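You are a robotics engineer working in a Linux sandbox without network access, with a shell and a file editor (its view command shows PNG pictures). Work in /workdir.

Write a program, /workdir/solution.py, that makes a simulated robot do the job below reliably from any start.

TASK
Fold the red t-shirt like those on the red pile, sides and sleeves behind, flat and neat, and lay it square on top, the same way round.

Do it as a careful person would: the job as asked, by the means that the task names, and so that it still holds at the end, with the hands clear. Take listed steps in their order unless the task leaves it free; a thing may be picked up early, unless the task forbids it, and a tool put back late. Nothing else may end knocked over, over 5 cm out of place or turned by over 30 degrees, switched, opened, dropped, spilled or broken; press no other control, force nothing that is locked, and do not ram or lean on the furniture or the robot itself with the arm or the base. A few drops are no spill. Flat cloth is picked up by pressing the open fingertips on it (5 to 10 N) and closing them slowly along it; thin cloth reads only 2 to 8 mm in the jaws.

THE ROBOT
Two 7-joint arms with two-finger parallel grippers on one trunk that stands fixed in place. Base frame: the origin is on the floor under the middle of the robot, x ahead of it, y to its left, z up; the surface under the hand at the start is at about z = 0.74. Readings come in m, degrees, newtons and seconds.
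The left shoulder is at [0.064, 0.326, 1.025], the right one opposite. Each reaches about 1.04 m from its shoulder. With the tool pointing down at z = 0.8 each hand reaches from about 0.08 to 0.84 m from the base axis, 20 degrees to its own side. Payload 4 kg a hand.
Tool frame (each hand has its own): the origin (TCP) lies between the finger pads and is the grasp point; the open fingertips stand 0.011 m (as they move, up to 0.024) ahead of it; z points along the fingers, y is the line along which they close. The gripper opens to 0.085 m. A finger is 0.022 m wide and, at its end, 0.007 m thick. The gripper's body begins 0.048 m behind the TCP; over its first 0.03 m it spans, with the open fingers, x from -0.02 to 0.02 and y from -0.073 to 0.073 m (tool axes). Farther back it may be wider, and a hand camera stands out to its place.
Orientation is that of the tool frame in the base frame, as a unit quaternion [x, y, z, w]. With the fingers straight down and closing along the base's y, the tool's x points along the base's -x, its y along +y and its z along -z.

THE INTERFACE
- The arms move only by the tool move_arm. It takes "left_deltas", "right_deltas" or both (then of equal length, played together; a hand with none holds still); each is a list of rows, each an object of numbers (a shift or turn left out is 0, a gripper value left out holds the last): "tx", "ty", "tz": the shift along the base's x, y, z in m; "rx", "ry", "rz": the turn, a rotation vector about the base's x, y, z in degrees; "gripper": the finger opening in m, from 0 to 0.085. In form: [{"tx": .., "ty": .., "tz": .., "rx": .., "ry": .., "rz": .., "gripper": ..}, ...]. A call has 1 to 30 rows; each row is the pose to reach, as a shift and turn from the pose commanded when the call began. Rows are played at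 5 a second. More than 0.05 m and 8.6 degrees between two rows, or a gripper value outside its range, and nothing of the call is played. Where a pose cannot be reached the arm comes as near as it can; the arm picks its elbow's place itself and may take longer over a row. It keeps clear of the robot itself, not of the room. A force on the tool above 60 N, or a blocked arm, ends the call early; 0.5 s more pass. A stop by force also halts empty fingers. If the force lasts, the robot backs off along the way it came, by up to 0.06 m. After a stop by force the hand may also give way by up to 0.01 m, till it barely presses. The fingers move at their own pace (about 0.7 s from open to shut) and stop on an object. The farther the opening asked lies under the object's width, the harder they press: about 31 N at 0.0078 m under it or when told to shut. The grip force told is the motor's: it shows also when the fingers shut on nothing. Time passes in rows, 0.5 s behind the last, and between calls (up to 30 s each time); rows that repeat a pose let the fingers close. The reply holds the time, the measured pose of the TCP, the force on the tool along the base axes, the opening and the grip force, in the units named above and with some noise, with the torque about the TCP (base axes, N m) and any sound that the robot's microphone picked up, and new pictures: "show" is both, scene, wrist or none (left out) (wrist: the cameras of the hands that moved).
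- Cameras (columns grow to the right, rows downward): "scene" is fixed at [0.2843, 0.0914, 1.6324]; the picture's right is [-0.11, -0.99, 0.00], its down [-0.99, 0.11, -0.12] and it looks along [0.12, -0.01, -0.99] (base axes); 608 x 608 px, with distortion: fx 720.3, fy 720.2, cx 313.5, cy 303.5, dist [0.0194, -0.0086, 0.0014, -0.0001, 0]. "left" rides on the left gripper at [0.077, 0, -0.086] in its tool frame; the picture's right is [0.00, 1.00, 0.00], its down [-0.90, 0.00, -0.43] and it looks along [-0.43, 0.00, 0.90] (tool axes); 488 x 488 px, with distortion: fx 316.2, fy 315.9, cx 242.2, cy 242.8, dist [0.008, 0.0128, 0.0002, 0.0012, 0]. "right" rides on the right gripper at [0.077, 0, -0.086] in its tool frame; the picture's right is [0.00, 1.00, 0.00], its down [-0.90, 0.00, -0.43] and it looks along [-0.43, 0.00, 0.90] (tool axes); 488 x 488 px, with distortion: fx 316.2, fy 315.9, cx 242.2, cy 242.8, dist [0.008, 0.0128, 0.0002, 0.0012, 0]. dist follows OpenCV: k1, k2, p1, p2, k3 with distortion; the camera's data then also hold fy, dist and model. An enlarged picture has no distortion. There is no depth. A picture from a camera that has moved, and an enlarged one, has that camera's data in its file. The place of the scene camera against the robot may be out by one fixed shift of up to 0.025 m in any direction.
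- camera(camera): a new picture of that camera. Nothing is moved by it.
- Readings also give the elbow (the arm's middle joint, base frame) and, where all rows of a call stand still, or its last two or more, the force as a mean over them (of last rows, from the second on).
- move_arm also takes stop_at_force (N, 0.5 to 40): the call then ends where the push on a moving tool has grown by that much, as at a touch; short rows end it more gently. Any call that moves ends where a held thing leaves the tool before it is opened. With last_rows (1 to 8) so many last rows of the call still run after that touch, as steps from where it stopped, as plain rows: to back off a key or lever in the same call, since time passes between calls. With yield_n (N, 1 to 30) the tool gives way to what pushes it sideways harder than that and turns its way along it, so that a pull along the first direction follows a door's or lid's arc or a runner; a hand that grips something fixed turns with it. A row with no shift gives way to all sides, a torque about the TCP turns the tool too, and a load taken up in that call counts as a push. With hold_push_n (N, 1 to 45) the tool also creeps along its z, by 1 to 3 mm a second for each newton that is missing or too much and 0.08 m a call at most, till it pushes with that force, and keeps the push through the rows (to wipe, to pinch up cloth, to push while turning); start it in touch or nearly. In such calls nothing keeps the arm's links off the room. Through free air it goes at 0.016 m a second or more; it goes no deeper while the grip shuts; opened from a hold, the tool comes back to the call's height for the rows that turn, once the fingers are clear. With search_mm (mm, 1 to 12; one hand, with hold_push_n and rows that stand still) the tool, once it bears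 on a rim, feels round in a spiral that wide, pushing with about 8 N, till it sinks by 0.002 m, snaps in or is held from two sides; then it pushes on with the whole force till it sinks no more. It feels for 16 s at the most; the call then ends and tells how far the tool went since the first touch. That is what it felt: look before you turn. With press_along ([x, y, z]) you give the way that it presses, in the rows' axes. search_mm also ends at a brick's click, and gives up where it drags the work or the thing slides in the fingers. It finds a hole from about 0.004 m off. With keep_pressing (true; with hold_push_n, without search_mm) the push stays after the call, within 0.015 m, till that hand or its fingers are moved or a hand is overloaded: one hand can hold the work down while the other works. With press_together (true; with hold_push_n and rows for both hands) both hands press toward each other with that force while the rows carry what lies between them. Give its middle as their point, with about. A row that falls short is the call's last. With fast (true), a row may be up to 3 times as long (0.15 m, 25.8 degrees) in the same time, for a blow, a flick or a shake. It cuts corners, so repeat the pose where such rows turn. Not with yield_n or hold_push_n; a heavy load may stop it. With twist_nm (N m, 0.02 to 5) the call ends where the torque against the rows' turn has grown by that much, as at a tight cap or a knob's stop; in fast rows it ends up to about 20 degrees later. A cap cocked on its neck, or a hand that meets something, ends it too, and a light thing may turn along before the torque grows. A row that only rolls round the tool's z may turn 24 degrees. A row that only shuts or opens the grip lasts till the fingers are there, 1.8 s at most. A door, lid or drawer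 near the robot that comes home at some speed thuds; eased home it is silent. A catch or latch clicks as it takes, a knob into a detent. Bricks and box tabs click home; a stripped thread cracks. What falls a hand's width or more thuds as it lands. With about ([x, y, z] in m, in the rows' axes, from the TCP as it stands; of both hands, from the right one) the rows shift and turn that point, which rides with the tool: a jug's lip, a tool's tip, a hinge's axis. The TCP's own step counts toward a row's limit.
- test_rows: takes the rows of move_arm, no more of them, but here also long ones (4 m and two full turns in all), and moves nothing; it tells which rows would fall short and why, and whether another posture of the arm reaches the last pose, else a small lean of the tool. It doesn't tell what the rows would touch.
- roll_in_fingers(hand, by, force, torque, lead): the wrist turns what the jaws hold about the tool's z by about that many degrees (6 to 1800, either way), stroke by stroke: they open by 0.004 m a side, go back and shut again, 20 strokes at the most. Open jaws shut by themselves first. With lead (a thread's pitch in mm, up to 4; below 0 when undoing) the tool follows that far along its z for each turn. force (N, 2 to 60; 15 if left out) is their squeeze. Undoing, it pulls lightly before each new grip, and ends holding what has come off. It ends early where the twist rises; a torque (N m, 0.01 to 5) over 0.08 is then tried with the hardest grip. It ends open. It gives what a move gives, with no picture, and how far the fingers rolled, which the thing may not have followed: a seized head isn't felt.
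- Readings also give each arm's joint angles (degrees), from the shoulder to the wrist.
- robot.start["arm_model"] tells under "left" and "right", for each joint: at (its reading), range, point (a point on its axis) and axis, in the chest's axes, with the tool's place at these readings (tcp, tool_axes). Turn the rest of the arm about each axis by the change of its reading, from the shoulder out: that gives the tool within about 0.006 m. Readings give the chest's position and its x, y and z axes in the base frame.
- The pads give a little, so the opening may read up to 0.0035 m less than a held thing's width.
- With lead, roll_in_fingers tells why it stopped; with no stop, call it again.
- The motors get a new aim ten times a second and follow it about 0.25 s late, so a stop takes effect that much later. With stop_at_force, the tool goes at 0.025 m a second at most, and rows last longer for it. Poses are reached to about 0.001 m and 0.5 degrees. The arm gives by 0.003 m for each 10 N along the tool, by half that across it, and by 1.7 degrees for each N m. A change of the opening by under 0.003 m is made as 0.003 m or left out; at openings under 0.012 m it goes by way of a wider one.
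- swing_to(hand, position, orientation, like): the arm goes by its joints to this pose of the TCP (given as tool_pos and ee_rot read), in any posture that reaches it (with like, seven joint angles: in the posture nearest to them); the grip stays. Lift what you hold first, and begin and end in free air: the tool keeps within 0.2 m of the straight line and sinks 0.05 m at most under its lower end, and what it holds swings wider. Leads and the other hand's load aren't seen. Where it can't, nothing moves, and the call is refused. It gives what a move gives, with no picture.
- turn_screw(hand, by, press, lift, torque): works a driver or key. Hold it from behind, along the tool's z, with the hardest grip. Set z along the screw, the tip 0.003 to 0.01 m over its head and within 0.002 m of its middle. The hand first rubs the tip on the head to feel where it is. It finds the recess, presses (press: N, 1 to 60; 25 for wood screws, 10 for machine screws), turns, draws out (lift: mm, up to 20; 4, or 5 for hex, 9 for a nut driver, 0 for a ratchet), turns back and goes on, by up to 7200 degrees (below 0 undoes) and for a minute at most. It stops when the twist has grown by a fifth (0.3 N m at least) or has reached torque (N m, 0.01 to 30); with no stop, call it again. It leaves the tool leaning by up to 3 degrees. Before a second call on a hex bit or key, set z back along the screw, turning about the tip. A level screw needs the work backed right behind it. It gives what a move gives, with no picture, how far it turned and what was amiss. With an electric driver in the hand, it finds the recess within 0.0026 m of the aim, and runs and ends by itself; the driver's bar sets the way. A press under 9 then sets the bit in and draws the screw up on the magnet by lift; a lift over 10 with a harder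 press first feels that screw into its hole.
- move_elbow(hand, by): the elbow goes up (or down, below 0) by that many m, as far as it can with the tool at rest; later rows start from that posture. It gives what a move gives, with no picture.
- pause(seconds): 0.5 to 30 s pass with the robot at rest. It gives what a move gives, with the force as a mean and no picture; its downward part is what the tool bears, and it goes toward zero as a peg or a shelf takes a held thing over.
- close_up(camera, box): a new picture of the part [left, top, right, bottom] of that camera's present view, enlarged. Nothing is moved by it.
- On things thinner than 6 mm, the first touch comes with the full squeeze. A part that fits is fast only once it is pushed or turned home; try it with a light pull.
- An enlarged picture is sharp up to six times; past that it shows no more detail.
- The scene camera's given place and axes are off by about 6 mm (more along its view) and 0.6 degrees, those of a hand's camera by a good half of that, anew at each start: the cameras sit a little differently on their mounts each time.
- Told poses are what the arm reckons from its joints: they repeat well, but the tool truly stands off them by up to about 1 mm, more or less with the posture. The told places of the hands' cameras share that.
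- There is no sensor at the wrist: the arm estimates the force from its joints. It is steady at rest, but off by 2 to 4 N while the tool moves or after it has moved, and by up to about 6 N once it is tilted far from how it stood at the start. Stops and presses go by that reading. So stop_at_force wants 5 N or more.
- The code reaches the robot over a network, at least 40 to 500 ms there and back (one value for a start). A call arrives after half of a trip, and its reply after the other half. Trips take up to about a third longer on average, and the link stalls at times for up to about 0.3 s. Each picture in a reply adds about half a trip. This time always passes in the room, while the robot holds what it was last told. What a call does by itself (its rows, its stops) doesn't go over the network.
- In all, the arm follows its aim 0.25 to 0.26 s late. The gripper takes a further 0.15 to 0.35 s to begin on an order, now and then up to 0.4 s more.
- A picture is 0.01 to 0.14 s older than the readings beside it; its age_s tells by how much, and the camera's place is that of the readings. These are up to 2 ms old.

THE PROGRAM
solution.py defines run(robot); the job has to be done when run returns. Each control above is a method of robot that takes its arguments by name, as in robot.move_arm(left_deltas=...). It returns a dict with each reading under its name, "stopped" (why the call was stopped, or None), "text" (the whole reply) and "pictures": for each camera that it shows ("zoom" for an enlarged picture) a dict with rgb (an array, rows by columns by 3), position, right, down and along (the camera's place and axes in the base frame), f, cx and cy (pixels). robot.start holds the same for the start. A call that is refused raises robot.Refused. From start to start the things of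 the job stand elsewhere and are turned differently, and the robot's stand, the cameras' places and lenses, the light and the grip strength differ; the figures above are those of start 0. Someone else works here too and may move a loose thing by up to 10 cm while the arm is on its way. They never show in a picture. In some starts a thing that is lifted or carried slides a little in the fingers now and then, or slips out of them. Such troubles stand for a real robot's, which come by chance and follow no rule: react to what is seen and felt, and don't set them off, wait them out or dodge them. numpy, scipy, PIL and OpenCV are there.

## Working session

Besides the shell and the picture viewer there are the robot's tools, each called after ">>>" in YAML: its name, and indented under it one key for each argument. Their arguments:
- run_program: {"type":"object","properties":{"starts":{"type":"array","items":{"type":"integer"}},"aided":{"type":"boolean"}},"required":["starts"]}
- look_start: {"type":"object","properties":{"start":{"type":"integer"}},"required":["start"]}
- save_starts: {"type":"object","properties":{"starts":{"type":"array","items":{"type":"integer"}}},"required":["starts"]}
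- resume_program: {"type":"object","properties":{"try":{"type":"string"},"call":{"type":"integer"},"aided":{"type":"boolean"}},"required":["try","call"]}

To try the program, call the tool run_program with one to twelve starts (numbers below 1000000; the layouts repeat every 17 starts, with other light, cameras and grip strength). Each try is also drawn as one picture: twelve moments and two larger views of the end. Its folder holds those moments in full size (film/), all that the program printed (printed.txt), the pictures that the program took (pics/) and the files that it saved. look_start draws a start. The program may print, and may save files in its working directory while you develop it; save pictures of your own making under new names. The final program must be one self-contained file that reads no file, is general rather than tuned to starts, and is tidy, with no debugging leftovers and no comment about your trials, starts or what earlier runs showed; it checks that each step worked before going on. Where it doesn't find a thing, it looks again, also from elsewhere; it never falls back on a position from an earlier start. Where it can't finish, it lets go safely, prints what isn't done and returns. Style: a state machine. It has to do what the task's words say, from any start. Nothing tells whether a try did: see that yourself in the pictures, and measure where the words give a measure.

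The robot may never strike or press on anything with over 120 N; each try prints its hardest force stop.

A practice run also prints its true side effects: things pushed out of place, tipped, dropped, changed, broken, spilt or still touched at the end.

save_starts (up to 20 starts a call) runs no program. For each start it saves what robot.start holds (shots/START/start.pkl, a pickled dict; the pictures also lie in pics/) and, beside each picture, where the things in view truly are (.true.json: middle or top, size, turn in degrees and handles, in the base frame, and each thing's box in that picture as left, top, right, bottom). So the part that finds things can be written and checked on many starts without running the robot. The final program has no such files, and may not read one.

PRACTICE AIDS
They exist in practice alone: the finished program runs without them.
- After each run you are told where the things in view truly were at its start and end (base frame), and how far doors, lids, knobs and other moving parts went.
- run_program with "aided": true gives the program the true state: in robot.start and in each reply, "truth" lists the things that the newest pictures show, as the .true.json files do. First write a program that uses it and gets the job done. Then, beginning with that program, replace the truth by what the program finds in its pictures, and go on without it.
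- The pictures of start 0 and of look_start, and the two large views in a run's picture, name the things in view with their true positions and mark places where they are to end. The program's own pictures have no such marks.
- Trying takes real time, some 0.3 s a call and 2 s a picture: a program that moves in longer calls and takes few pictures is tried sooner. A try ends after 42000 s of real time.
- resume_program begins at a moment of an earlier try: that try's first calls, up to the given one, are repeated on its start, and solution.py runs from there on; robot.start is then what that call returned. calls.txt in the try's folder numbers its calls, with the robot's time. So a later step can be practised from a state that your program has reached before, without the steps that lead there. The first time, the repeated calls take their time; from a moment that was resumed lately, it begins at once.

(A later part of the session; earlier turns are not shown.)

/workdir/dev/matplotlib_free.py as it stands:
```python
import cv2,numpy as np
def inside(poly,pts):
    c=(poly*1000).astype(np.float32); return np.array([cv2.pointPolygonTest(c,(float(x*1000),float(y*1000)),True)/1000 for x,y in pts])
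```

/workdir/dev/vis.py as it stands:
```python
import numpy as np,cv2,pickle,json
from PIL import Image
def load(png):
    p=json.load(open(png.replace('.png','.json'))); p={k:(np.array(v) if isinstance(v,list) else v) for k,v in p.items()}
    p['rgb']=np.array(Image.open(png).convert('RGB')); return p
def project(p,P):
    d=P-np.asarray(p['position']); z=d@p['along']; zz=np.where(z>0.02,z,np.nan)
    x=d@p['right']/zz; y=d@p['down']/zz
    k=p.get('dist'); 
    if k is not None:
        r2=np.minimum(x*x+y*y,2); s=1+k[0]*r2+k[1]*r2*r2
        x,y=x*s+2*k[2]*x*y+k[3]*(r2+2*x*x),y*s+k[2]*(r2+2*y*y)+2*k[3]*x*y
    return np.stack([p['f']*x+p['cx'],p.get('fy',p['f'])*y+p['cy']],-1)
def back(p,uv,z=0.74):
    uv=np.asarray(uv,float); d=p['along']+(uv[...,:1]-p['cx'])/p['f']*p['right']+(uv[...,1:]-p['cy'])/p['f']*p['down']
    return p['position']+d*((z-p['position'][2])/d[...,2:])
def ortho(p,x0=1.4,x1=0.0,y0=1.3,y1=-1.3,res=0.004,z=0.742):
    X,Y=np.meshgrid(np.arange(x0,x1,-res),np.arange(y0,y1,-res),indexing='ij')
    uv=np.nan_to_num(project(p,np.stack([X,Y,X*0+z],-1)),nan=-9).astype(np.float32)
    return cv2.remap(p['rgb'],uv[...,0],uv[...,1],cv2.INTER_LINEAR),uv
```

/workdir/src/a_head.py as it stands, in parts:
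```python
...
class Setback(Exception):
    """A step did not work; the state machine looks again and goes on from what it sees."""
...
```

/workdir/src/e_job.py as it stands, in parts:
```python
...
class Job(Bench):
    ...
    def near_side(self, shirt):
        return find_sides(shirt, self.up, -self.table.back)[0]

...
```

```bash
cd /workdir; cat src/e_job.py; cat dev/wrap.py dev/cfg.py dev/build.sh
```

```text
# ---------------------------------------------------------------- the job

class Job(Bench):
    """The states of the job; each one does its step and names the next."""

    def survey(self):
        arms = self.arms
        sides = {"left": 0.36, "right": -0.36}
        for hand, y in sides.items():
            arms.swing(hand, Pose((0.4, y, 1.3), yaw=180, lean=20))
        pictures = []
        for x, lean in ((0.38, 12), (0.62, 35)):
            self.go({h: Pose((x, y, 1.3), 180, OPEN, lean) for h, y in sides.items()}, show="wrist")
            pictures += arms.pictures(HANDS)
        further = [("right", (0.4, -0.8)), ("right", (0.75, -0.7)), ("right", (0.2, -0.8)), ("left", (0.5, 0.0))]
        for _ in range(7):
            view = TopView(pictures, self.level, cell=0.004)
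            blobs = view.blobs()
            cut = [blob.centre for blob in blobs[:2] if not blob.whole]
            if len(blobs) >= 2 and not cut:
                pile, shirt = sorted(blobs[:2], key=lambda blob: fit_packet(blob).misfit)
                self.table, left_seen = find_table(view, shirt.centre)
                if left_seen:
                    self.pile = fit_packet(pile)
                    self.measure_pile()
                    self.spot = shirt.centre
                    return self.take_corner
                if self.table:
                    cut = [self.table.point(-0.05, 0.3)]
            if not cut and not further:
                break
            hand, place = ("left" if cut[0][1] > 0 else "right", cut[0]) if cut else further.pop(0)
            pictures += self.look({hand: np.array(place)})
        raise GiveUp("the table, the shirt and the pile were not all found")

    def measure_pile(self):
        pictures = self.look({"right": self.pile.centre}, height=0.45, left=self.aside("left"))
        view = TopView(pictures, self.level + 0.03, self.pile.centre - 0.36, self.pile.centre + 0.36, 0.002)
        blobs = view.blobs(self.table)
        if not blobs:
            raise Setback("the pile is not where it was")
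        self.pile = fit_packet(min(blobs, key=lambda blob: norm(blob.centre - self.pile.centre)))

    def take_corner(self):
        """One hand takes the corner that stands out most from the heap."""
        arms = self.arms
        hand = "left" if arms["left"].radius(self.spot) < 0.86 else "right"
        idle = {other(hand): self.aside(other(hand))}
        heap = self.cloth(self.look({hand: self.spot}, height=0.42, **idle), self.spot, height=0.008, cell=0.002)
        tip = heap.sharpest()
        way = unit(tip - heap.points[norm(heap.points - tip) < 0.04].mean(0))
        self.pinch({hand: (tip - 0.018 * way, heading(way) + 90)}, thick=0.008)
        self.first = hand
        return self.take_opposite

    def take_opposite(self):
        """Hangs the shirt from that corner and lays out its lower end; the other hand takes the tip."""
        arms, first, second = self.arms, self.first, other(self.first)
        way = self.table.along * (-1 if first == "left" else 1)

        def cost(tail):
            return (3 * self.beyond(first, tail, 0.76) + 3 * self.beyond(second, tail + 0.12 * way, 0.6)
                    + 3 * self.beyond(first, tail + 0.54 * way, 0.8) + 4 * np.maximum(0.12 - self.room(tail), 0)
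                    + 4 * np.maximum(0.03 - self.room(tail + 0.54 * way), 0) + 0.1 * norm(tail + 0.2 * way - [0.45, 0]))
        tail, _ = self.best_place(cost)

        def pose(run, height):
            xy = tail + run * way
            return self.held(first, xy, height, yaw=arms[first].yaw_for(xy))
        self.go({first: [arms.pose[first].raised(0.12), pose(0, 0.8)]}, step=[0.05, 0.09], rest=1)
        self.go({first: pose(0.54, 0.3)}, step=0.06)
        guess = tail + 0.1 * way
        strip = self.cloth(self.look({second: guess}, height=0.33), guess, reach=0.3)
        self.pinch_tips({second: (strip.tip(-way)[0], -way)}, thick=0.004)
        return self.take_sleeve

    def abreast(self, places, back, height):
        """Poses of both hands, each at its place along the table; `back` and `height` may differ for them."""
        poses = {}
        for hand, along in places.items():
            xy = self.table.point(along, back[hand] if isinstance(back, dict) else back)
            poses[hand] = self.held(hand, xy, height[hand] if isinstance(height, dict) else height,
                                    yaw=self.arms[hand].yaw_for(xy))
        return poses

    def take_sleeve(self):
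        """Held by a diagonal, the shirt hangs with its other sleeve lowest: that is laid out and taken."""
        back, span = self.table.back, 0.68
        left = self.lane({"left": 0, "right": span}, (0, span), 0.6)
        places = {"left": left, "right": left + span}
        start = max(0.08, self.back_limits("left", left + span / 2, 2)[0] + 0.04)
        self.go(self.through(self.lift(HANDS, 0.04), self.abreast(places, start, 0.54)), step=[0.04, 0.08], rest=1)
        end = min(start + 0.45, *(self.back_limits(hand, places[hand], 0.88)[1] for hand in HANDS))
        self.go(self.abreast(places, end, 0.11), step=0.055)
        second = other(self.first)
        self.release([second], rise=0.15)
        guess = self.table.point(places[self.first] + (0.24 if second == "right" else -0.24), end - 0.33)
        flap = self.cloth(self.look({second: guess}, height=0.35), guess, reach=0.3)
        way = unit(-back + 0.35 * self.table.along * (1 if second == "left" else -1))
        self.pinch_tips({second: (flap.tip(way)[0], way)})
        self.hem_hand = self.first
        return self.lay_out

    def lay_out(self):
        """Hangs the shirt from a hem corner and the sleeve on its side, and lays it down away from the robot."""
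        hem, sleeve = self.hem_hand, other(self.hem_hand)
        sign = 1 if hem == "left" else -1
        span, rise = self.span, 0.1
        along = self.lane({hem: 0, sleeve: sign * 0.6}, (-0.02 * sign, 0.67 * sign), 0.8)
        places = {hem: along, sleeve: along + sign * span}
        end = min(self.back_limits(hem, places[hem], 0.86)[1] + rise, self.back_limits(sleeve, places[sleeve], 0.89)[1])
        start = max(self.back_limits("left", along + sign * span / 2, 2)[0], end - 0.72)
        self.go(self.through(self.lift(HANDS, 0.04), self.abreast(places, start, {hem: 0.6, sleeve: 0.6 + rise})),
                step=[0.04, 0.08], rest=2)
        slack = np.clip((self.pull - self.tension()) / 400, -0.05, 0.025)
        places[sleeve] += sign * slack
        self.go(self.through(self.abreast(places, start + 0.03, {hem: 0.58, sleeve: 0.58 + rise}),
                             self.abreast(places, end - rise - 0.02, {hem: 0.06, sleeve: 0.06 + rise}),
                             self.abreast(places, {hem: end - rise, sleeve: end}, 0.04)), step=self.pace)
        self.release(HANDS)
        self.spot = self.table.point(along + sign * 0.32, end - 0.36)
        self.up = sign * self.table.along
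        return self.inspect

    def overview(self, centre, backs=(0.16, -0.16), apart=0.2, height=0.48):
        pictures = []
        for back in backs:
            middle = centre + back * self.table.back
            pictures += self.look({"left": middle - apart * self.table.along, "right": middle + apart * self.table.along},
                                  height=height)
        return self.cloth(pictures, centre, reach=0.6)

    def hands_for(self, hem, collar):
        """The hand for the hem's end and that for the collar's."""
        return HANDS if (collar - hem) @ self.table.along > 0 else HANDS[::-1]

    def near_side(self, shirt):
        return find_sides(shirt, self.up, -self.table.back)[0]

    def inspect(self):
        """Finds the near side of the laid shirt. Face down, it is taken by that side and laid again."""
        shirt = self.overview(self.spot)
        side = self.near_side(shirt)
        hem, collar = self.hands_for(side.point((0, 0)), side.point(Side.NECK))
        self.hem_hand = hem
        self.lays += 1
        if shirt.print_area > 0.002:
            places = {}
            for hand, up, way in ((hem, 0.05, -1), (collar, 0.6, 1)):
                local = side.refined(shirt, (0.16, up))
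                edge = shirt.edge(local.point((self.fold, up - 0.05 * way)), way * local.up)
                places[hand] = (edge - 0.02 * way * local.up, heading(local.out))
            self.pinch(places)
            return self.tuck_near_side
        if self.lays > 2:
            raise GiveUp("the print does not show")
        self.pinch_tips({hem: (side.point(Side.HEM), unit(side.out - side.up)),
                         collar: (side.point(Side.SLEEVE), side.out)})
        return self.lay_out

    def tuck_near_side(self):
        """Held along the near fold's line, the side hangs behind; it is laid under the shirt."""
        arms, table = self.arms, self.table
        hem, collar = self.hem_hand, other(self.hem_hand)
        sign = 1 if hem == "left" else -1
        span = 0.62
        along = self.lane({hem: 0, collar: sign * span}, (-0.02 * sign, 0.67 * sign), 0.7)
        places = {hem: along, collar: along + sign * span}
        end = max(0.05, self.back_limits("left", along + sign * span / 2, 2)[0] + 0.06)
        start = min(end + 0.52, *(self.back_limits(hand, places[hand], 0.88)[1] for hand in HANDS))

        def poses(back, height, lean=0):
            return {hand: pose.but(yaw=arms[hand].yaw_for(pose.pos, heading(table.back), arms.pose[hand].yaw), lean=lean)
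                    for hand, pose in self.abreast(places, back, height).items()}
        self.go(self.through(self.lift(HANDS, 0.04), poses(start, 0.53)), step=[0.04, 0.07], rest=2)
        places[collar] += sign * np.clip((self.pull - self.tension()) / 400, -0.05, 0.025)
        if self.zed:
            return None
        self.go(self.through(poses(start - 0.03, 0.5), poses(end + 0.03, 0.06, 20), poses(end, 0.04, 25)), step=self.pace)
        self.release(HANDS)
        self.spot = table.point(along + sign * span / 2, end + 0.16)
        self.up = sign * table.along
        return self.tuck_far_side

    def near_edge(self, strip):
        """A point on the strip's near edge, the way along it to the collar and the way across the strip."""
        stations = np.linspace(-0.24, 0.24, 13)
        points = np.array([strip.edge(self.spot + k * self.up, -self.table.back) for k in stations])
        slope, middle = np.polyfit(stations, points, 1)
        up = unit(slope)
        return middle, up, left_of(up) * np.sign(left_of(up) @ self.table.back)

    def tuck_far_side(self):
        """Lifts the far fold's line until the side hangs behind it, and lays it under the shirt."""
        arms = self.arms
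        strip = self.overview(self.spot, backs=(0.08,))
        middle, up, across = self.near_edge(strip)
        line = middle + (self.pile.width + 0.012) * across
        places = {}
        for hand, way in ((self.hem_hand, -up), (other(self.hem_hand), up)):
            places[hand] = (strip.edge(line, way) - 0.02 * way, heading(across))
        self.pinch(places)
        gripped = {hand: arms.pose[hand] for hand in HANDS}

        def poses(run, height):
            return {hand: pose.but(pos=self.above(pose.pos[:2] + run * across
                                                  + (-1 if hand == self.hem_hand else 1) * self.stretch * up, height), lean=0)
                    for hand, pose in gripped.items()}
        self.go(self.through(poses(-0.02, 0.09), poses(-0.1, 0.19), poses(-0.21, 0.24)), step=0.05, rest=1)
        self.go(self.through(poses(-0.08, 0.14), poses(0.01, 0.045), poses(0.02, 0.035)), step=0.04)
        self.release(HANDS)
        self.spot, self.up = middle + 0.16 * across, up
        return self.fold_in_half

    def fold_in_half(self):
        """Lifts the strip by its half line, turns it and lays it down with the collar's half on top."""
        arms, pile = self.arms, self.pile
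        strip = self.overview(self.spot, backs=(0.0,))
        packet = fit_packet(strip, self.up)
        line = packet.point(packet.length / 2 - pile.length - 0.012, 0)
        places = {}
        for hand, way in (("left", packet.side), ("right", -packet.side)):
            places[hand] = (strip.edge(line, way) - 0.018 * way, heading(packet.up))
        self.pinch(places, thick=0.006)
        half = norm(places["left"][0] - places["right"][0]) / 2 + 0.004
        centre = (places["left"][0] + places["right"][0]) / 2
        yaws = {hand: arms.pose[hand].yaw for hand in HANDS}

        def poses(middle, angle, height, lean=0):
            turn = wrap(angle - heading(packet.up))
            return {hand: self.held(hand, middle + sign * half * left_of(toward(angle)), height,
                                    yaw=yaws[hand] + turn, lean=lean) for hand, sign in (("left", 1), ("right", -1))}
        direct = arms["left"].radius(pile.corners()[0]) < self.direct
        goal = pile if direct else pile.moved((pile.width + 0.13) * pile.side)
        if not direct:
            goal = goal.moved(max(0.04 - self.table.local(goal.corners())[1].min(), 0.3 - goal.corners()[:, 0].min(), 0) * goal.up)
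        floor = 0.04 if direct else 0.0
        end = goal.point(0.005 - goal.length / 2, 0)
        start = end + (goal.length + 0.03) * goal.up
        angles = heading(packet.up) + np.linspace(0, 1, 5) * wrap(heading(pile.up) - heading(packet.up))
        self.go(self.through(poses(centre, angles[0], 0.42),
                             *(poses(centre + k / 4 * (start - centre), angles[k], 0.42 + floor) for k in (1, 2, 3, 4))),
                step=0.06, rest=3)
        self.go(self.through(poses(start - 0.03 * goal.up, angles[4], floor + 0.39),
                             poses(end + 0.03 * goal.up, angles[4], floor + 0.07, 20),
                             poses(end, angles[4], floor + 0.047, 25)), step=0.04)
        self.release(HANDS)
        self.spot = goal.centre
        return self.check if direct else self.carry_to_pile

    def carry_to_pile(self):
        """Takes the packet by its right side and draws it onto the pile."""
        arms, pile = self.arms, self.pile
        packet = fit_packet(self.cloth(self.look({"right": self.spot}, height=0.42, left=self.aside("left")),
                                       self.spot, height=0.01, cell=0.002), pile.up)
        self.pinch({"right": (packet.point(-0.01, 0.018 - packet.width / 2), heading(packet.up))}, thick=0.012)
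        yaw = arms.pose["right"].yaw + wrap(heading(pile.up) - heading(packet.up))
        end = pile.point(-0.01, 0.018 - packet.width / 2)
        self.go({"right": [self.held("right", arms.pos("right")[:2] - 0.05 * packet.side, 0.11),
                           self.held("right", end + 0.25 * pile.side, 0.13, yaw=yaw),
                           self.held("right", end + 0.08 * pile.side, 0.11), self.held("right", end, 0.075)]}, step=0.035)
        self.release(["right"])
        return self.check

    def check(self):
        self.pictures = self.look({"right": self.pile.centre}, height=0.4, left=self.aside("left"))
        return None


# ================= development wrapper
import pickle, time, traceback, os
class Tap:
    def __init__(s,robot,n=0):
        s.r=robot; s.start=robot.start; s.Refused=robot.Refused; s.n=n; s.t0=time.time(); s.f=open('log.txt','a'); s.truth=[]; s.last=robot.start; s.job=None
    def log(s,*a): print(*a,file=s.f,flush=True)
    def __getattr__(s,name):
        f=getattr(s.r,name)
        def call(**kw):
            extra=False
            if name=='move_arm' and kw.get('show','none')=='none' and min(s.last['left_width'],s.last['right_width'])<0.02 and FILM: kw['show']='scene'
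            try: rep=f(**kw)
            except s.Refused as e: s.log('REFUSED',name,e); raise
            s.n+=1
            if 'left_width' in rep: s.last=rep
            r=s.last; rows=len(kw.get('left_deltas') or kw.get('right_deltas') or [])
            hs=[h for h in HANDS if h+'_deltas' in kw or kw.get('hand')==h]
            s.log(f"{s.n} {rep.get('time_s',0):.1f}s/{time.time()-s.t0:.0f} {name[:4]}{rows}{'F' if 'stop_at_force' in kw else ''}",*[f"{h[0]}{np.round(r[h+'_tool_pos'],4).tolist()} w{r[h+'_width']*1000:.1f} F{r[h+'_contact_force']} g{r[h+'_grip_force']:.0f} J{np.round(r[h+'_joint angles']).astype(int).tolist()}".replace(', ',',') for h in hs],(rep.get('stopped') or '')[:70],*[l[:150] for l in rep.get('text','').split('\n') if 'reach' in l or 'short' in l or 'sound' in l])
            if 'truth' in rep and rep.get('pictures'):
                t=rep['truth']; t=t['things'] if isinstance(t,dict) else t
                s.truth.append((s.n,t))
                for x in t:
                    if x['name']=='red t-shirt': s.log('      T',f"neck{x['neck']} own{x['own_corners']} top{x['top_z']} open{x['lies_open']}".replace(', ',','))
            return rep
        return call
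def snapshot(job,state,n):
    d={k:v for k,v in vars(job).items() if k!='arms'}
    a={k:v for k,v in vars(job.arms).items() if k!='robot'}
    def enc(v):
        if isinstance(v,(Pose,Arm,Table,Packet)) or type(v).__name__ in ('Side',): return ('@',type(v).__name__,{k:enc(x) for k,x in vars(v).items()})
        if isinstance(v,dict): return {k:enc(x) for k,x in v.items() if k not in('pictures','truth')}
        if isinstance(v,(Blob,TopView)) or callable(v): return None
        return v
    pickle.dump((enc(d),enc(a),state,n),open(f'state_{n:03d}_{state}.pkl','wb'))
def restore(job,path,tap):
    def dec(v):
        if isinstance(v,tuple) and len(v)==3 and isinstance(v[0],str) and v[0]=='@':
            o=object.__new__(globals()[v[1]]); vars(o).update({k:dec(x) for k,x in v[2].items()}); return o
        if isinstance(v,dict): return {k:dec(x) for k,x in v.items()}
        return v
    d,a,state,n=pickle.load(open(path,'rb'))
    vars(job).update(dec(d)); vars(job.arms).update(dec(a)); tap.n=n
    return state
def dump_view(view,name,marks=(),blob=None):
    im=np.clip(np.dstack([view.grey*(1-view.red*.9),view.grey*(1-view.red*.9),view.grey*(1+2.2*view.red)])*1.15,0,255).astype(np.uint8)
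    if blob is not None:
        ij=np.round((blob.outline-view.low)/view.cell).astype(int); im[ij[::3,0],ij[::3,1]]=(255,255,0)
    for m in marks:
        i,j=np.round((np.asarray(m)-view.low)/view.cell).astype(int); cv2.circle(im,(int(j),int(i)),2,(0,255,0),-1)
    cv2.imwrite(name,im[::-1,::-1])
def run(robot):
    tap=Tap(robot)
    if RESUME:
        tap.start=pickle.load(open('/workdir/shots/0/start.pkl','rb'))
    job=Job(tap); state='survey'
    if RESUME: state=restore(job,RESUME,tap); state=RESUME_STATE or state
    k=int(os.getcwd().split('start')[-1].split('_')[0]) if 'start' in os.getcwd() else 0
    configure(job,k)
    cloth=job.cloth
    def cloth2(pictures,near,*a,**kw):
        pickle.dump((pictures,near,a,kw),open(f'look_{tap.n:03d}.pkl','wb'))
        b=cloth(pictures,near,*a,**kw); dump_view(b.view,f'view_{tap.n:03d}.png',[near],b); return b
    job.cloth=cloth2
    pinch=job.pinch
    def pinch2(places,*a,**kw):
        tap.log('   pinch',{h:(np.round(p[0],3).tolist(),round(p[1])) for h,p in places.items()},kw); return pinch(places,*a,**kw)
    tension=job.tension
    def tension2():
        t=tension(); tap.log('   tension',round(t,1),'span',round(norm(job.arms.pos('left')-job.arms.pos('right')),3)); return t
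    job.tension=tension2
    near_side=job.near_side
    def near2(shirt):
        side=near_side(shirt); tap.log('   side',round(float(side.misfit(shirt)),4),side.point(Side.HEM).round(3),side.point(Side.SLEEVE).round(3),'print',round(shirt.print_area,4),'area',round(shirt.area,3))
        dump_view(shirt.view,f'view_{tap.n:03d}.png',side.point(Side.RIM),shirt); return side
    job.near_side=near2
    job.pinch=pinch2
    try:
        while state and state!=STOP_AT:
            tap.log('==',state); snapshot(job,state,tap.n)
            try: nxt=getattr(job,state)()
            except Setback as e:
                tap.log('SETBACK',e); print('setback in',state,e)
                if not RECOVER: break
                nxt=job.after_setback(e)
            if state=='survey': tap.log('table',job.table.corner.round(3),round(heading(job.table.back),1),round(job.table.depth,3),'pile',job.pile.centre.round(3),round(heading(job.pile.up)-90,1),round(job.pile.width,3),round(job.pile.length,3))
            state=nxt and nxt.__name__
        if state: snapshot(job,state,tap.n)
    except Exception as e:
        tap.log(traceback.format_exc()); print('error in',state,repr(e)[:100])
    pickle.dump(tap.truth,open('truth.pkl','wb'))
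RESUME=None; RESUME_STATE=None; STOP_AT=None; RECOVER=False; FILM=True
def configure(job,k):
    job.lays=0; job.fold=0.141; job.zed=False; job.stretch=0.006; job.direct=0.92
    job.span=0.48; job.pull=[3,6][k%2]; job.pace=[0.045,0.065][k//2%2]
#!/bin/sh
cd /workdir; cat src/[a-e]*.py dev/wrap.py dev/cfg.py > solution.py; python3 -m py_compile solution.py; rm -rf __pycache__
```

View /workdir/start0/pics/000_scene.png

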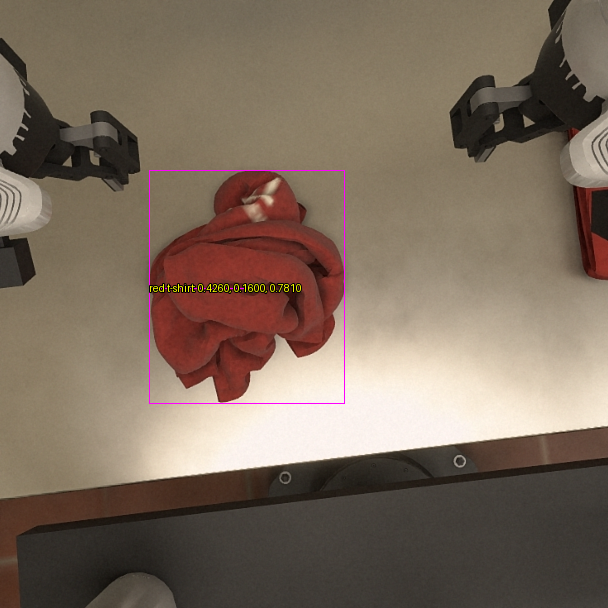

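```bash
cd /workdir; ls runs; cat dev/fake.py; cat dev/ortho.py dev/grid.py; cat shots/0/pics/*scene.true.json 2>/dev/null | head -80
```

```text
002_start1
003_start0
004_start0
004_start11
004_start3
004_start5
004_start6
004_start8
005_start0
005_start1
005_start10
005_start11
005_start13
005_start14
005_start15
005_start2
005_start4
005_start5
005_start7
005_start9
006_start0
006_start1
006_start10
006_start11
006_start13
006_start14
006_start2
006_start3
006_start4
006_start5
006_start7
006_start9
"""crude stand-in robot: PBD sheet without self-collision, painter's renderer"""
import numpy as np, cv2, pickle, sys, os
from scipy.spatial.transform import Rotation as R
from scipy import sparse
from matplotlib_free import inside
class Refused(Exception): pass
LAY={3:((0.21,0.6),0,(0.536,-0.39,-96),(0.41,0.039)),0:((0.206,0.695),0,(0.555,-0.39,-90),(0.426,0.16)),1:((0.36,0.748),0,(0.704,-0.206,-108),(0.609,0.198)),2:((0.258,0.25),0,(0.589,-0.77,-73),(0.509,-0.376)),4:((0.207,0.30),0,(0.491,-0.733,-97),(0.413,-0.352)),5:((0.212,0.70),0,(0.488,-0.279,-97),(0.486,0.143)),7:((0.255,1.05),0,(0.525,-0.012,-68),(0.56,0.465)),9:((0.254,0.555),0,(0.52,-0.54,-96),(0.499,-0.104)),10:((0.358,0.448),0,(0.685,-0.65,-70),(0.592,-0.201)),11:((0.21,0.697),0,(0.488,-0.253,-106),(0.451,0.17)),13:((0.21,0.41),0,(0.497,-0.558,-96),(0.424,-0.223)),14:((0.306,0.495),0,(0.575,-0.49,-68),(0.59,-0.126)),15:((0.784,0.141),-45,(0.26,-0.743,-122),(0.516,-0.534))}
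HALF=np.array([(0,0),(0.23,0),(0.23,0.41),(0.26,0.395),(0.345,0.52),(0.21,0.625),(0.072,0.68),(0,0.667)])
if os.path.exists('/workdir/dev/half.npy'): HALF=np.load('/workdir/dev/half.npy')
class Fake:
    Refused=Refused
    def __init__(s,k):
        st=pickle.load(open('/workdir/shots/0/start.pkl','rb')); s.start=st; s.t=0
        c,a,s.pile,heap=LAY[k]; s.c=np.array(c); a=np.radians(a); s.b=np.array([np.cos(a),np.sin(a)]); s.a=np.array([s.b[1],-s.b[0]])
        s.P={h:np.array(st[h+'_tool_pos']) for h in('left','right')}; s.R={h:R.from_quat(st[h+'_ee_rot']) for h in s.P}; s.G={h:0.085 for h in s.P}; s.held={h:None for h in s.P}
        from scipy.spatial import Delaunay
        poly=np.vstack([HALF,(HALF*[-1,1])[-2:0:-1]]); pts=[]
        for p,q in zip(poly,np.roll(poly,-1,0)):
            n=max(1,int(round(np.linalg.norm(q-p)/0.035))); pts+=[p+(q-p)*i/n for i in range(n)]
        g=np.array([(x+0.0175*(j%2),y) for j,y in enumerate(np.arange(0.03,0.8,0.03)) for x in np.arange(-0.525,0.5,0.035)])
        U=np.vstack([pts,g[inside(poly,g)>0.018]]); T=Delaunay(U).simplices; s.T=T[inside(poly,U[T].mean(1))>0.002]; s.U=U
        E=np.unique(np.sort(np.vstack([s.T[:,[0,1]],s.T[:,[1,2]],s.T[:,[0,2]]]),1),axis=0); s.L=np.linalg.norm(U[E[:,0]]-U[E[:,1]],axis=1)
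        n=len(U); s.A=sparse.csr_matrix((np.r_[np.ones(len(E)),-np.ones(len(E))],(np.r_[np.arange(len(E)),np.arange(len(E))],np.r_[E[:,0],E[:,1]])),(len(E),n)); s.K=(s.A.T@s.A).toarray(); s.inv={}
        r=U-[0,0.5]; d=np.linalg.norm(r,axis=1); th=np.arctan2(r[:,1],r[:,0])
        s.X=np.c_[heap[0]+0.1-d*0.35+0.02*np.sin(d*30),heap[1]+0.2*d*np.sin(3*th),0.745+0.12*d*(1+np.cos(3*th))*.5]; d=np.linalg.norm(U-[0.23*(1 if k%2 else -1),0],axis=1); s.X=np.c_[heap[0]-0.13+0.3*d+0.01*np.sin(40*d),heap[1]+0.13*np.minimum(d*3,1)*np.sin(9*U[:,0]+7*U[:,1]),0.745+0.02*d*(1+np.cos(20*U[:,0]))]; s.V=s.X*0; s.layer=np.zeros(n); s.awake=0; s.clock=0
    def floor(s,X):
        o=X[:,:2]-s.c; on=(o@s.b>0)&(o@s.a>0)&(X[:,2]>0.70); p=s.pilelocal(X[:,:2]); onp=(np.abs(p[:,0])<0.186)&(np.abs(p[:,1])<0.143)
        return np.where(onp,0.781,np.where(on,0.742,0.0))
    def pilelocal(s,xy):
        a=np.radians(s.pile[2]+90); u=np.array([np.cos(a),np.sin(a)]); o=xy-s.pile[:2]; return np.stack([o@u,o@[-u[1],u[0]]],-1)
    def step(s,dt):
        pins={}
        for h,v in s.held.items():
            if v is not None:
                for i,o in zip(*v): pins[i]=s.P[h]+s.R[h].apply([0,0,0.02])+o
        s.awake=1.0 if pins else s.awake-dt
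        if s.awake<=0: return
        key=tuple(sorted(pins)); m=0.004; w=np.zeros(len(s.X)); w[list(key)]=50
        if key not in s.inv: s.inv={key:np.linalg.inv(s.K+np.diag(m+w))}
        tgt=s.X*0
        for i,p in pins.items(): tgt[i]=p
        s.V*=0.9; s.V[:,2]-=9.8*dt; Y=s.X+s.V*dt; X=Y.copy(); fl=s.floor(s.X); lam=X*0
        for it in range(14):
            D=s.A@X; D*=(s.L/np.maximum(np.linalg.norm(D,axis=1),1e-9))[:,None]
            X=s.inv[key]@(s.A.T@D+m*(Y+lam)+w[:,None]*tgt)
            n=np.maximum(lam[:,2]+(fl-X[:,2]),0); t=lam[:,:2]-(X-s.X)[:,:2]; tn=np.linalg.norm(t,axis=1); lam=np.c_[t*np.minimum(1,0.6*n/np.maximum(tn,1e-9))[:,None],n]
        X[:,2]=np.maximum(X[:,2],fl); s.V=(X-s.X)/dt; s.X=X; s.clock+=dt; s.layer[X[:,2]>fl+0.015]=s.clock
    def reply(s,show=(),stopped=None):
        r={'time_s':s.t,'stopped':stopped,'text':'','pictures':{h:s.render(h) for h in show}}
        for h in s.P: r.update({h+'_tool_pos':s.P[h].tolist(),h+'_ee_rot':s.R[h].as_quat().tolist(),h+'_width':max(s.G[h],0.004 if s.held[h] else 0),h+'_contact_force':[0,0,0],h+'_grip_force':0,h+'_joint angles':[0]})
        return r
    def render(s,h):
        p=dict(position=s.P[h]+s.R[h].apply([0.077,0,-0.086]),right=s.R[h].apply([0,1,0]),down=s.R[h].apply([-0.903,0,-0.43]),along=s.R[h].apply([-0.43,0,0.903]),f=316.,cx=243.,cy=243.)
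        u,v=np.meshgrid((np.arange(488)-243)/316,(np.arange(488)-243)/316); d=p['along']+u[...,None]*p['right']+v[...,None]*p['down']
        def hit(z): return (p['position']+d*((z-p['position'][2])/np.minimum(d[...,2:],-1e-3)))[...,:2]
        im=np.zeros((488,488,3),np.uint8)+np.uint8([90,62,55]); o=hit(0.74)-s.c; im[(o@s.b>0)&(o@s.a>0)&(o@s.a<1.5)]=(170,165,150); im[(o@s.b>0.78)]=(215,215,215)
        for z in(0.75,0.765,0.779):
            q=s.pilelocal(hit(z)); im[(np.abs(q[...,0])<0.172)&(np.abs(q[...,1])<0.136)&(q[...,0]<np.interp(np.abs(q[...,1]),[0,0.072,0.136],[0.158,0.172,0.145]))]=(140,58,50)
        im[(np.abs(q[...,0]+0.02)<0.03)&(np.abs(q[...,1])<0.06)]=(200,190,170)
        o=s.X-p['position']; z=o@p['along']; uv=np.c_[o@p['right'],o@p['down']]/np.maximum(z,1e-3)[:,None]*316+243
        N=np.cross(s.X[s.T[:,1]]-s.X[s.T[:,0]],s.X[s.T[:,2]]-s.X[s.T[:,0]]); C=s.U[s.T].mean(1)
        for i in np.argsort(s.layer[s.T].mean(1)+s.X[s.T,2].mean(1)):
            t=s.T[i]
            if z[t].min()<0.03: continue
            front=N[i]@o[t[0]]<0; pr=front and abs(C[i,0])<0.06 and abs(C[i,1]-0.475)<0.03
            cv2.fillConvexPoly(im,np.round(uv[t]*8).astype(np.int32),(200,190,170) if pr else (140,58,50),shift=3)
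        p['rgb']=im; return p
    def swing_to(s,hand,position,orientation,like=None):
        s.P[hand]=np.array(position); s.R[hand]=R.from_quat(orientation); s.t+=7; return s.reply()
    def camera(s,camera): return s.reply([camera])
    def pause(s,seconds):
        for i in range(int(seconds*50)): s.step(0.02)
        s.t+=seconds; return s.reply()
    def move_arm(s,left_deltas=None,right_deltas=None,show='none',fast=False,stop_at_force=None,**kw):
        D={h:d for h,d in(('left',left_deltas),('right',right_deltas)) if d}; assert len({len(d) for d in D.values()})==1; n=len(next(iter(D.values()))); assert n<=30
        W={h:[(s.P[h],s.R[h],s.G[h])]+[(s.P[h]+[r['tx'],r['ty'],r['tz']],R.from_rotvec([r['rx'],r['ry'],r['rz']],degrees=True)*s.R[h],r['gripper']) for r in d] for h,d in D.items()}
        for h,w in W.items():
            for a,b in zip(w,w[1:]):
                if np.linalg.norm(a[0]-b[0])>(0.15 if fast else 0.05) or np.degrees((a[1]*b[1].inv()).magnitude())>(25.8 if fast else 8.6): raise Refused('row too long')
                sh=np.array([0.06,0.33 if h=='left' else -0.33,1.025])
                if np.linalg.norm(b[0]-b[1].apply([0,0,0.31])-sh)>0.733: print('   OUT OF REACH',h,b[0].round(2))
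        stop=None
        for k in range(n):
            for i in range(1,11):
                for h,w in W.items(): s.P[h]=w[k][0]+(w[k+1][0]-w[k][0])*i/10; s.R[h]=w[k+1][1]
                s.step(0.02)
                if stop_at_force:
                    for h in W:
                        z=s.R[h].apply([0,0,1]); tip=s.P[h]+z*(np.sqrt(0.0578**2-(s.G[h]/2-0.0054)**2)-0.0333)
                        if tip[2]-0.011*np.hypot(*z[:2])<s.floor(tip[None])[0]: stop='push'
                    if all(s.held.values()) and np.linalg.norm(s.P['left']-s.P['right'])>np.linalg.norm(s.U[s.held['left'][0][0]]-s.U[s.held['right'][0][0]]): stop='push'
                if stop: break
            s.t+=0.2
            if stop: break
            if np.linalg.norm(s.P['left']-s.P['right'])<0.16: print('   HANDS CLOSE',s.P['left'].round(2),s.P['right'].round(2))
            for h,w in W.items():
                g=w[k+1][2]
                if g==0 and s.G[h]>0:
                    tip=s.P[h]+s.R[h].apply([0,0,0.02]); d=np.linalg.norm((s.X-tip)[:,:2],axis=1)+(np.abs(s.X[:,2]-tip[2])>0.08); i=np.argsort(d)[:1]; i=i[d[i]<0.03]
                    if len(i): s.held[h]=(list(i),[np.zeros(3)])
                if g>0.01: s.held[h]=None
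                s.G[h]=g
        for i in range(30): s.step(0.02)
        s.t+=0.7
        return s.reply(list(D) if show in('wrist','both') else (),stop)
if __name__=='__main__':
    src=open('/workdir/solution.py').read()
    for k in map(int,sys.argv[1:]):
        d=f'/tmp/fake_start{k}'; os.system(f'rm -rf {d}; mkdir {d}'); os.chdir(d); g={}; exec(compile(src,'/workdir/solution.py','exec'),g); f=Fake(k); g['run'](f); print(k,'done',round(f.t))
import sys,pickle,glob,numpy as np,cv2
exec(open('/workdir/src/a_head.py').read()+open('/workdir/src/c_see.py').read())
sys.path.insert(0,'/workdir/dev')
from vis import load
def ortho(pics,c,half,cell,z,gain=1.6):
    hx,hy=(half,half) if np.isscalar(half) else half
    X,Y=np.meshgrid(np.arange(c[0]+hx,c[0]-hx,-cell),np.arange(c[1]+hy,c[1]-hy,-cell),indexing='ij'); P=np.dstack([X,Y,X*0+z]); acc=0; ws=0
    for p in pics:
        uv=project(p,P).astype(np.float32); w=cv2.remap(past_fingers(p).astype(np.float32),uv,None,cv2.INTER_LINEAR); ray=P-p['position']; w=(w*(ray[...,2]**2/norm(ray)**3)**2)**3
        acc=acc+cv2.remap(p['rgb'],uv,None,cv2.INTER_CUBIC)*w[...,None]; ws=ws+w
    im=np.ascontiguousarray(np.clip(acc/(ws[...,None]+1e-20)*gain,0,255).astype(np.uint8)[...,::-1])
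    px=lambda q:(int(round((c[1]+hy-q[1])/cell)),int(round((c[0]+hx-q[0])/cell)))
    return im,px
def truth_at(run,n):
    out={}
    for k,t in pickle.load(open(f'{run}/truth.pkl','rb')):
        if k<=n:
            for x in t: out.setdefault(x['name'],{})[x['centre'][2]>0.76 if 'fold' in x['name'] else 0]=x
    return out
def mark(im,px,t):
    for nm,q in zip('H0 H1 S0 S1 N'.split(),t['own_corners']+[t['neck']]):
        cv2.circle(im,px(q),3,(0,255,0),-1); cv2.putText(im,nm,px(q),0,0.45,(255,255,0),1)
import sys,numpy as np,cv2
from PIL import Image
out=sys.argv[1]; cols=int(sys.argv[2]); sz=int(sys.argv[3]); fs=sys.argv[4:]
ims=[]
for f in fs:
    im=np.array(Image.open(f).convert('RGB')); h,w=im.shape[:2]; s=sz/max(h,w)
    im=cv2.resize(im,None,fx=s,fy=s,interpolation=cv2.INTER_AREA if s<1 else cv2.INTER_CUBIC)
    c=np.zeros((sz,sz,3),np.uint8); c[:im.shape[0],:im.shape[1]]=im[:sz,:sz]
    cv2.putText(c,'/'.join(f.split('/')[-3:]).replace('pics/','').replace('.png','').replace('runs/',''),(4,14),0,.45,(255,255,0),1); ims.append(c)
while len(ims)%cols: ims.append(ims[0]*0)
Image.fromarray(np.vstack([np.hstack(ims[i:i+cols]) for i in range(0,len(ims),cols)])).save(out)
{"time_s": 0.0, "things": [{"name": "red t-shirt", "centre": [0.426, 0.16, 0.781], "corners": [[0.568, 0.151, 0.742], [0.437, 0.279, 0.747], [0.288, 0.208, 0.753], [0.408, 0.048, 0.769]], "top_z": 0.881, "own_corners": [[0.292, 0.21, 0.742], [0.427, 0.179, 0.741], [0.337, 0.086, 0.743], [0.36, 0.242, 0.741]], "lies_open": 0.13, "neck": [0.567, 0.145, 0.749], "box": [149, 170, 344, 403]}]}
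```

```bash
cd /workdir; sed -i 's/self.overview(self.spot, backs=(0.08,))/self.overview(self.spot, backs=(-0.12, 0.12))/; s/self.overview(self.spot, backs=(0.0,))/self.overview(self.spot, backs=(-0.1, 0.06))/' src/e_job.py; sh dev/build.sh; OMP_NUM_THREADS=1 python3 dev/fake.py 0 1 3 9; for k in 0 1 3 9; do grep -E "==|SETB|side|Trace|Error" /tmp/fake_start$k/log.txt | tr '\n' ';' | cut -c1-900; echo; done
```

```text
0 done 141
   OUT OF REACH right [0.65 0.57 0.78]
   OUT OF REACH right [0.7  0.62 0.79]
   OUT OF REACH right [0.74 0.66 0.81]
   OUT OF REACH right [0.74 0.66 0.77]
   HANDS CLOSE [0.85 0.71 0.85] [0.74 0.66 0.81]
   HANDS CLOSE [0.85 0.71 0.85] [0.74 0.66 0.77]
   OUT OF REACH right [0.74 0.66 0.76]
   OUT OF REACH right [0.74 0.66 0.76]
   OUT OF REACH right [0.74 0.66 0.76]
   OUT OF REACH right [0.74 0.66 0.75]
   OUT OF REACH right [0.74 0.66 0.75]
   OUT OF REACH right [0.74 0.66 0.74]
   HANDS CLOSE [0.85 0.71 0.85] [0.74 0.66 0.76]
   HANDS CLOSE [0.85 0.71 0.85] [0.74 0.66 0.76]
   OUT OF REACH right [0.74 0.66 0.76]
   OUT OF REACH right [0.74 0.66 0.76]
   OUT OF REACH right [0.74 0.66 0.76]
   OUT OF REACH right [0.74 0.66 0.76]
   HANDS CLOSE [0.85 0.71 0.85] [0.74 0.66 0.76]
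   HANDS CLOSE [0.85 0.71 0.85] [0.74 0.66 0.76]
   HANDS CLOSE [0.85 0.71 0.85] [0.74 0.66 0.76]
   HANDS CLOSE [0.85 0.71 0.85] [0.74 0.66 0.76]
   OUT OF REACH right [0.74 0.66 0.8 ]
   OUT OF REACH right [0.7  0.62 0.86]
   OUT OF REACH right [0.67 0.58 0.91]
   OUT OF REACH right [0.63 0.54 0.97]
   HANDS CLOSE [0.85 0.71 0.89] [0.74 0.66 0.8 ]
   HANDS CLOSE [0.81 0.7  0.93] [0.7  0.62 0.86]
setback in inspect no cloth in view
1 done 69
setback in tuck_far_side the cloth is not where it was laid
3 done 82
9 done 132
== survey;== take_corner;== take_opposite;== take_sleeve;== lay_out;== inspect;   side 0.0169 [0.264 0.263] [ 0.622 -0.131] print 0.0 area 0.237;== lay_out;== inspect;   side 0.0138 [0.381 0.472] [ 0.38  -0.061] print 0.0076 area 0.249;== tuck_near_side;== tuck_far_side;== fold_in_half;== check;

== survey;== take_corner;== take_opposite;== take_sleeve;== lay_out;== inspect;   side 0.0335 [0.34  0.504] [0.538 0.01 ] print 0.0015 area 0.07;SETBACK no cloth in view;

== survey;== take_corner;== take_opposite;== take_sleeve;== lay_out;== inspect;   side 0.0264 [0.384 0.664] [0.369 0.131] print 0.0053 area 0.158;== tuck_near_side;== tuck_far_side;SETBACK the cloth is not where it was laid;

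== survey;== take_corner;== take_opposite;== take_sleeve;== lay_out;== inspect;   side 0.0228 [0.453 0.522] [ 0.403 -0.009] print 0.0059 area 0.193;== tuck_near_side;== tuck_far_side;== fold_in_half;== carry_to_pile;== check;
```

```bash
cd /workdir; python3 - <<'E'
s=open('src/e_job.py').read()
s=s.replace("""        side = self.near_side(shirt)
        hem, collar""","""        side = self.near_side(shirt)
        if shirt.area < 0.18:
            raise Setback("the shirt does not lie open")
        hem, collar""")
open('src/e_job.py','w').write(s)
E
sh dev/build.sh
```

```text
(no output)
```

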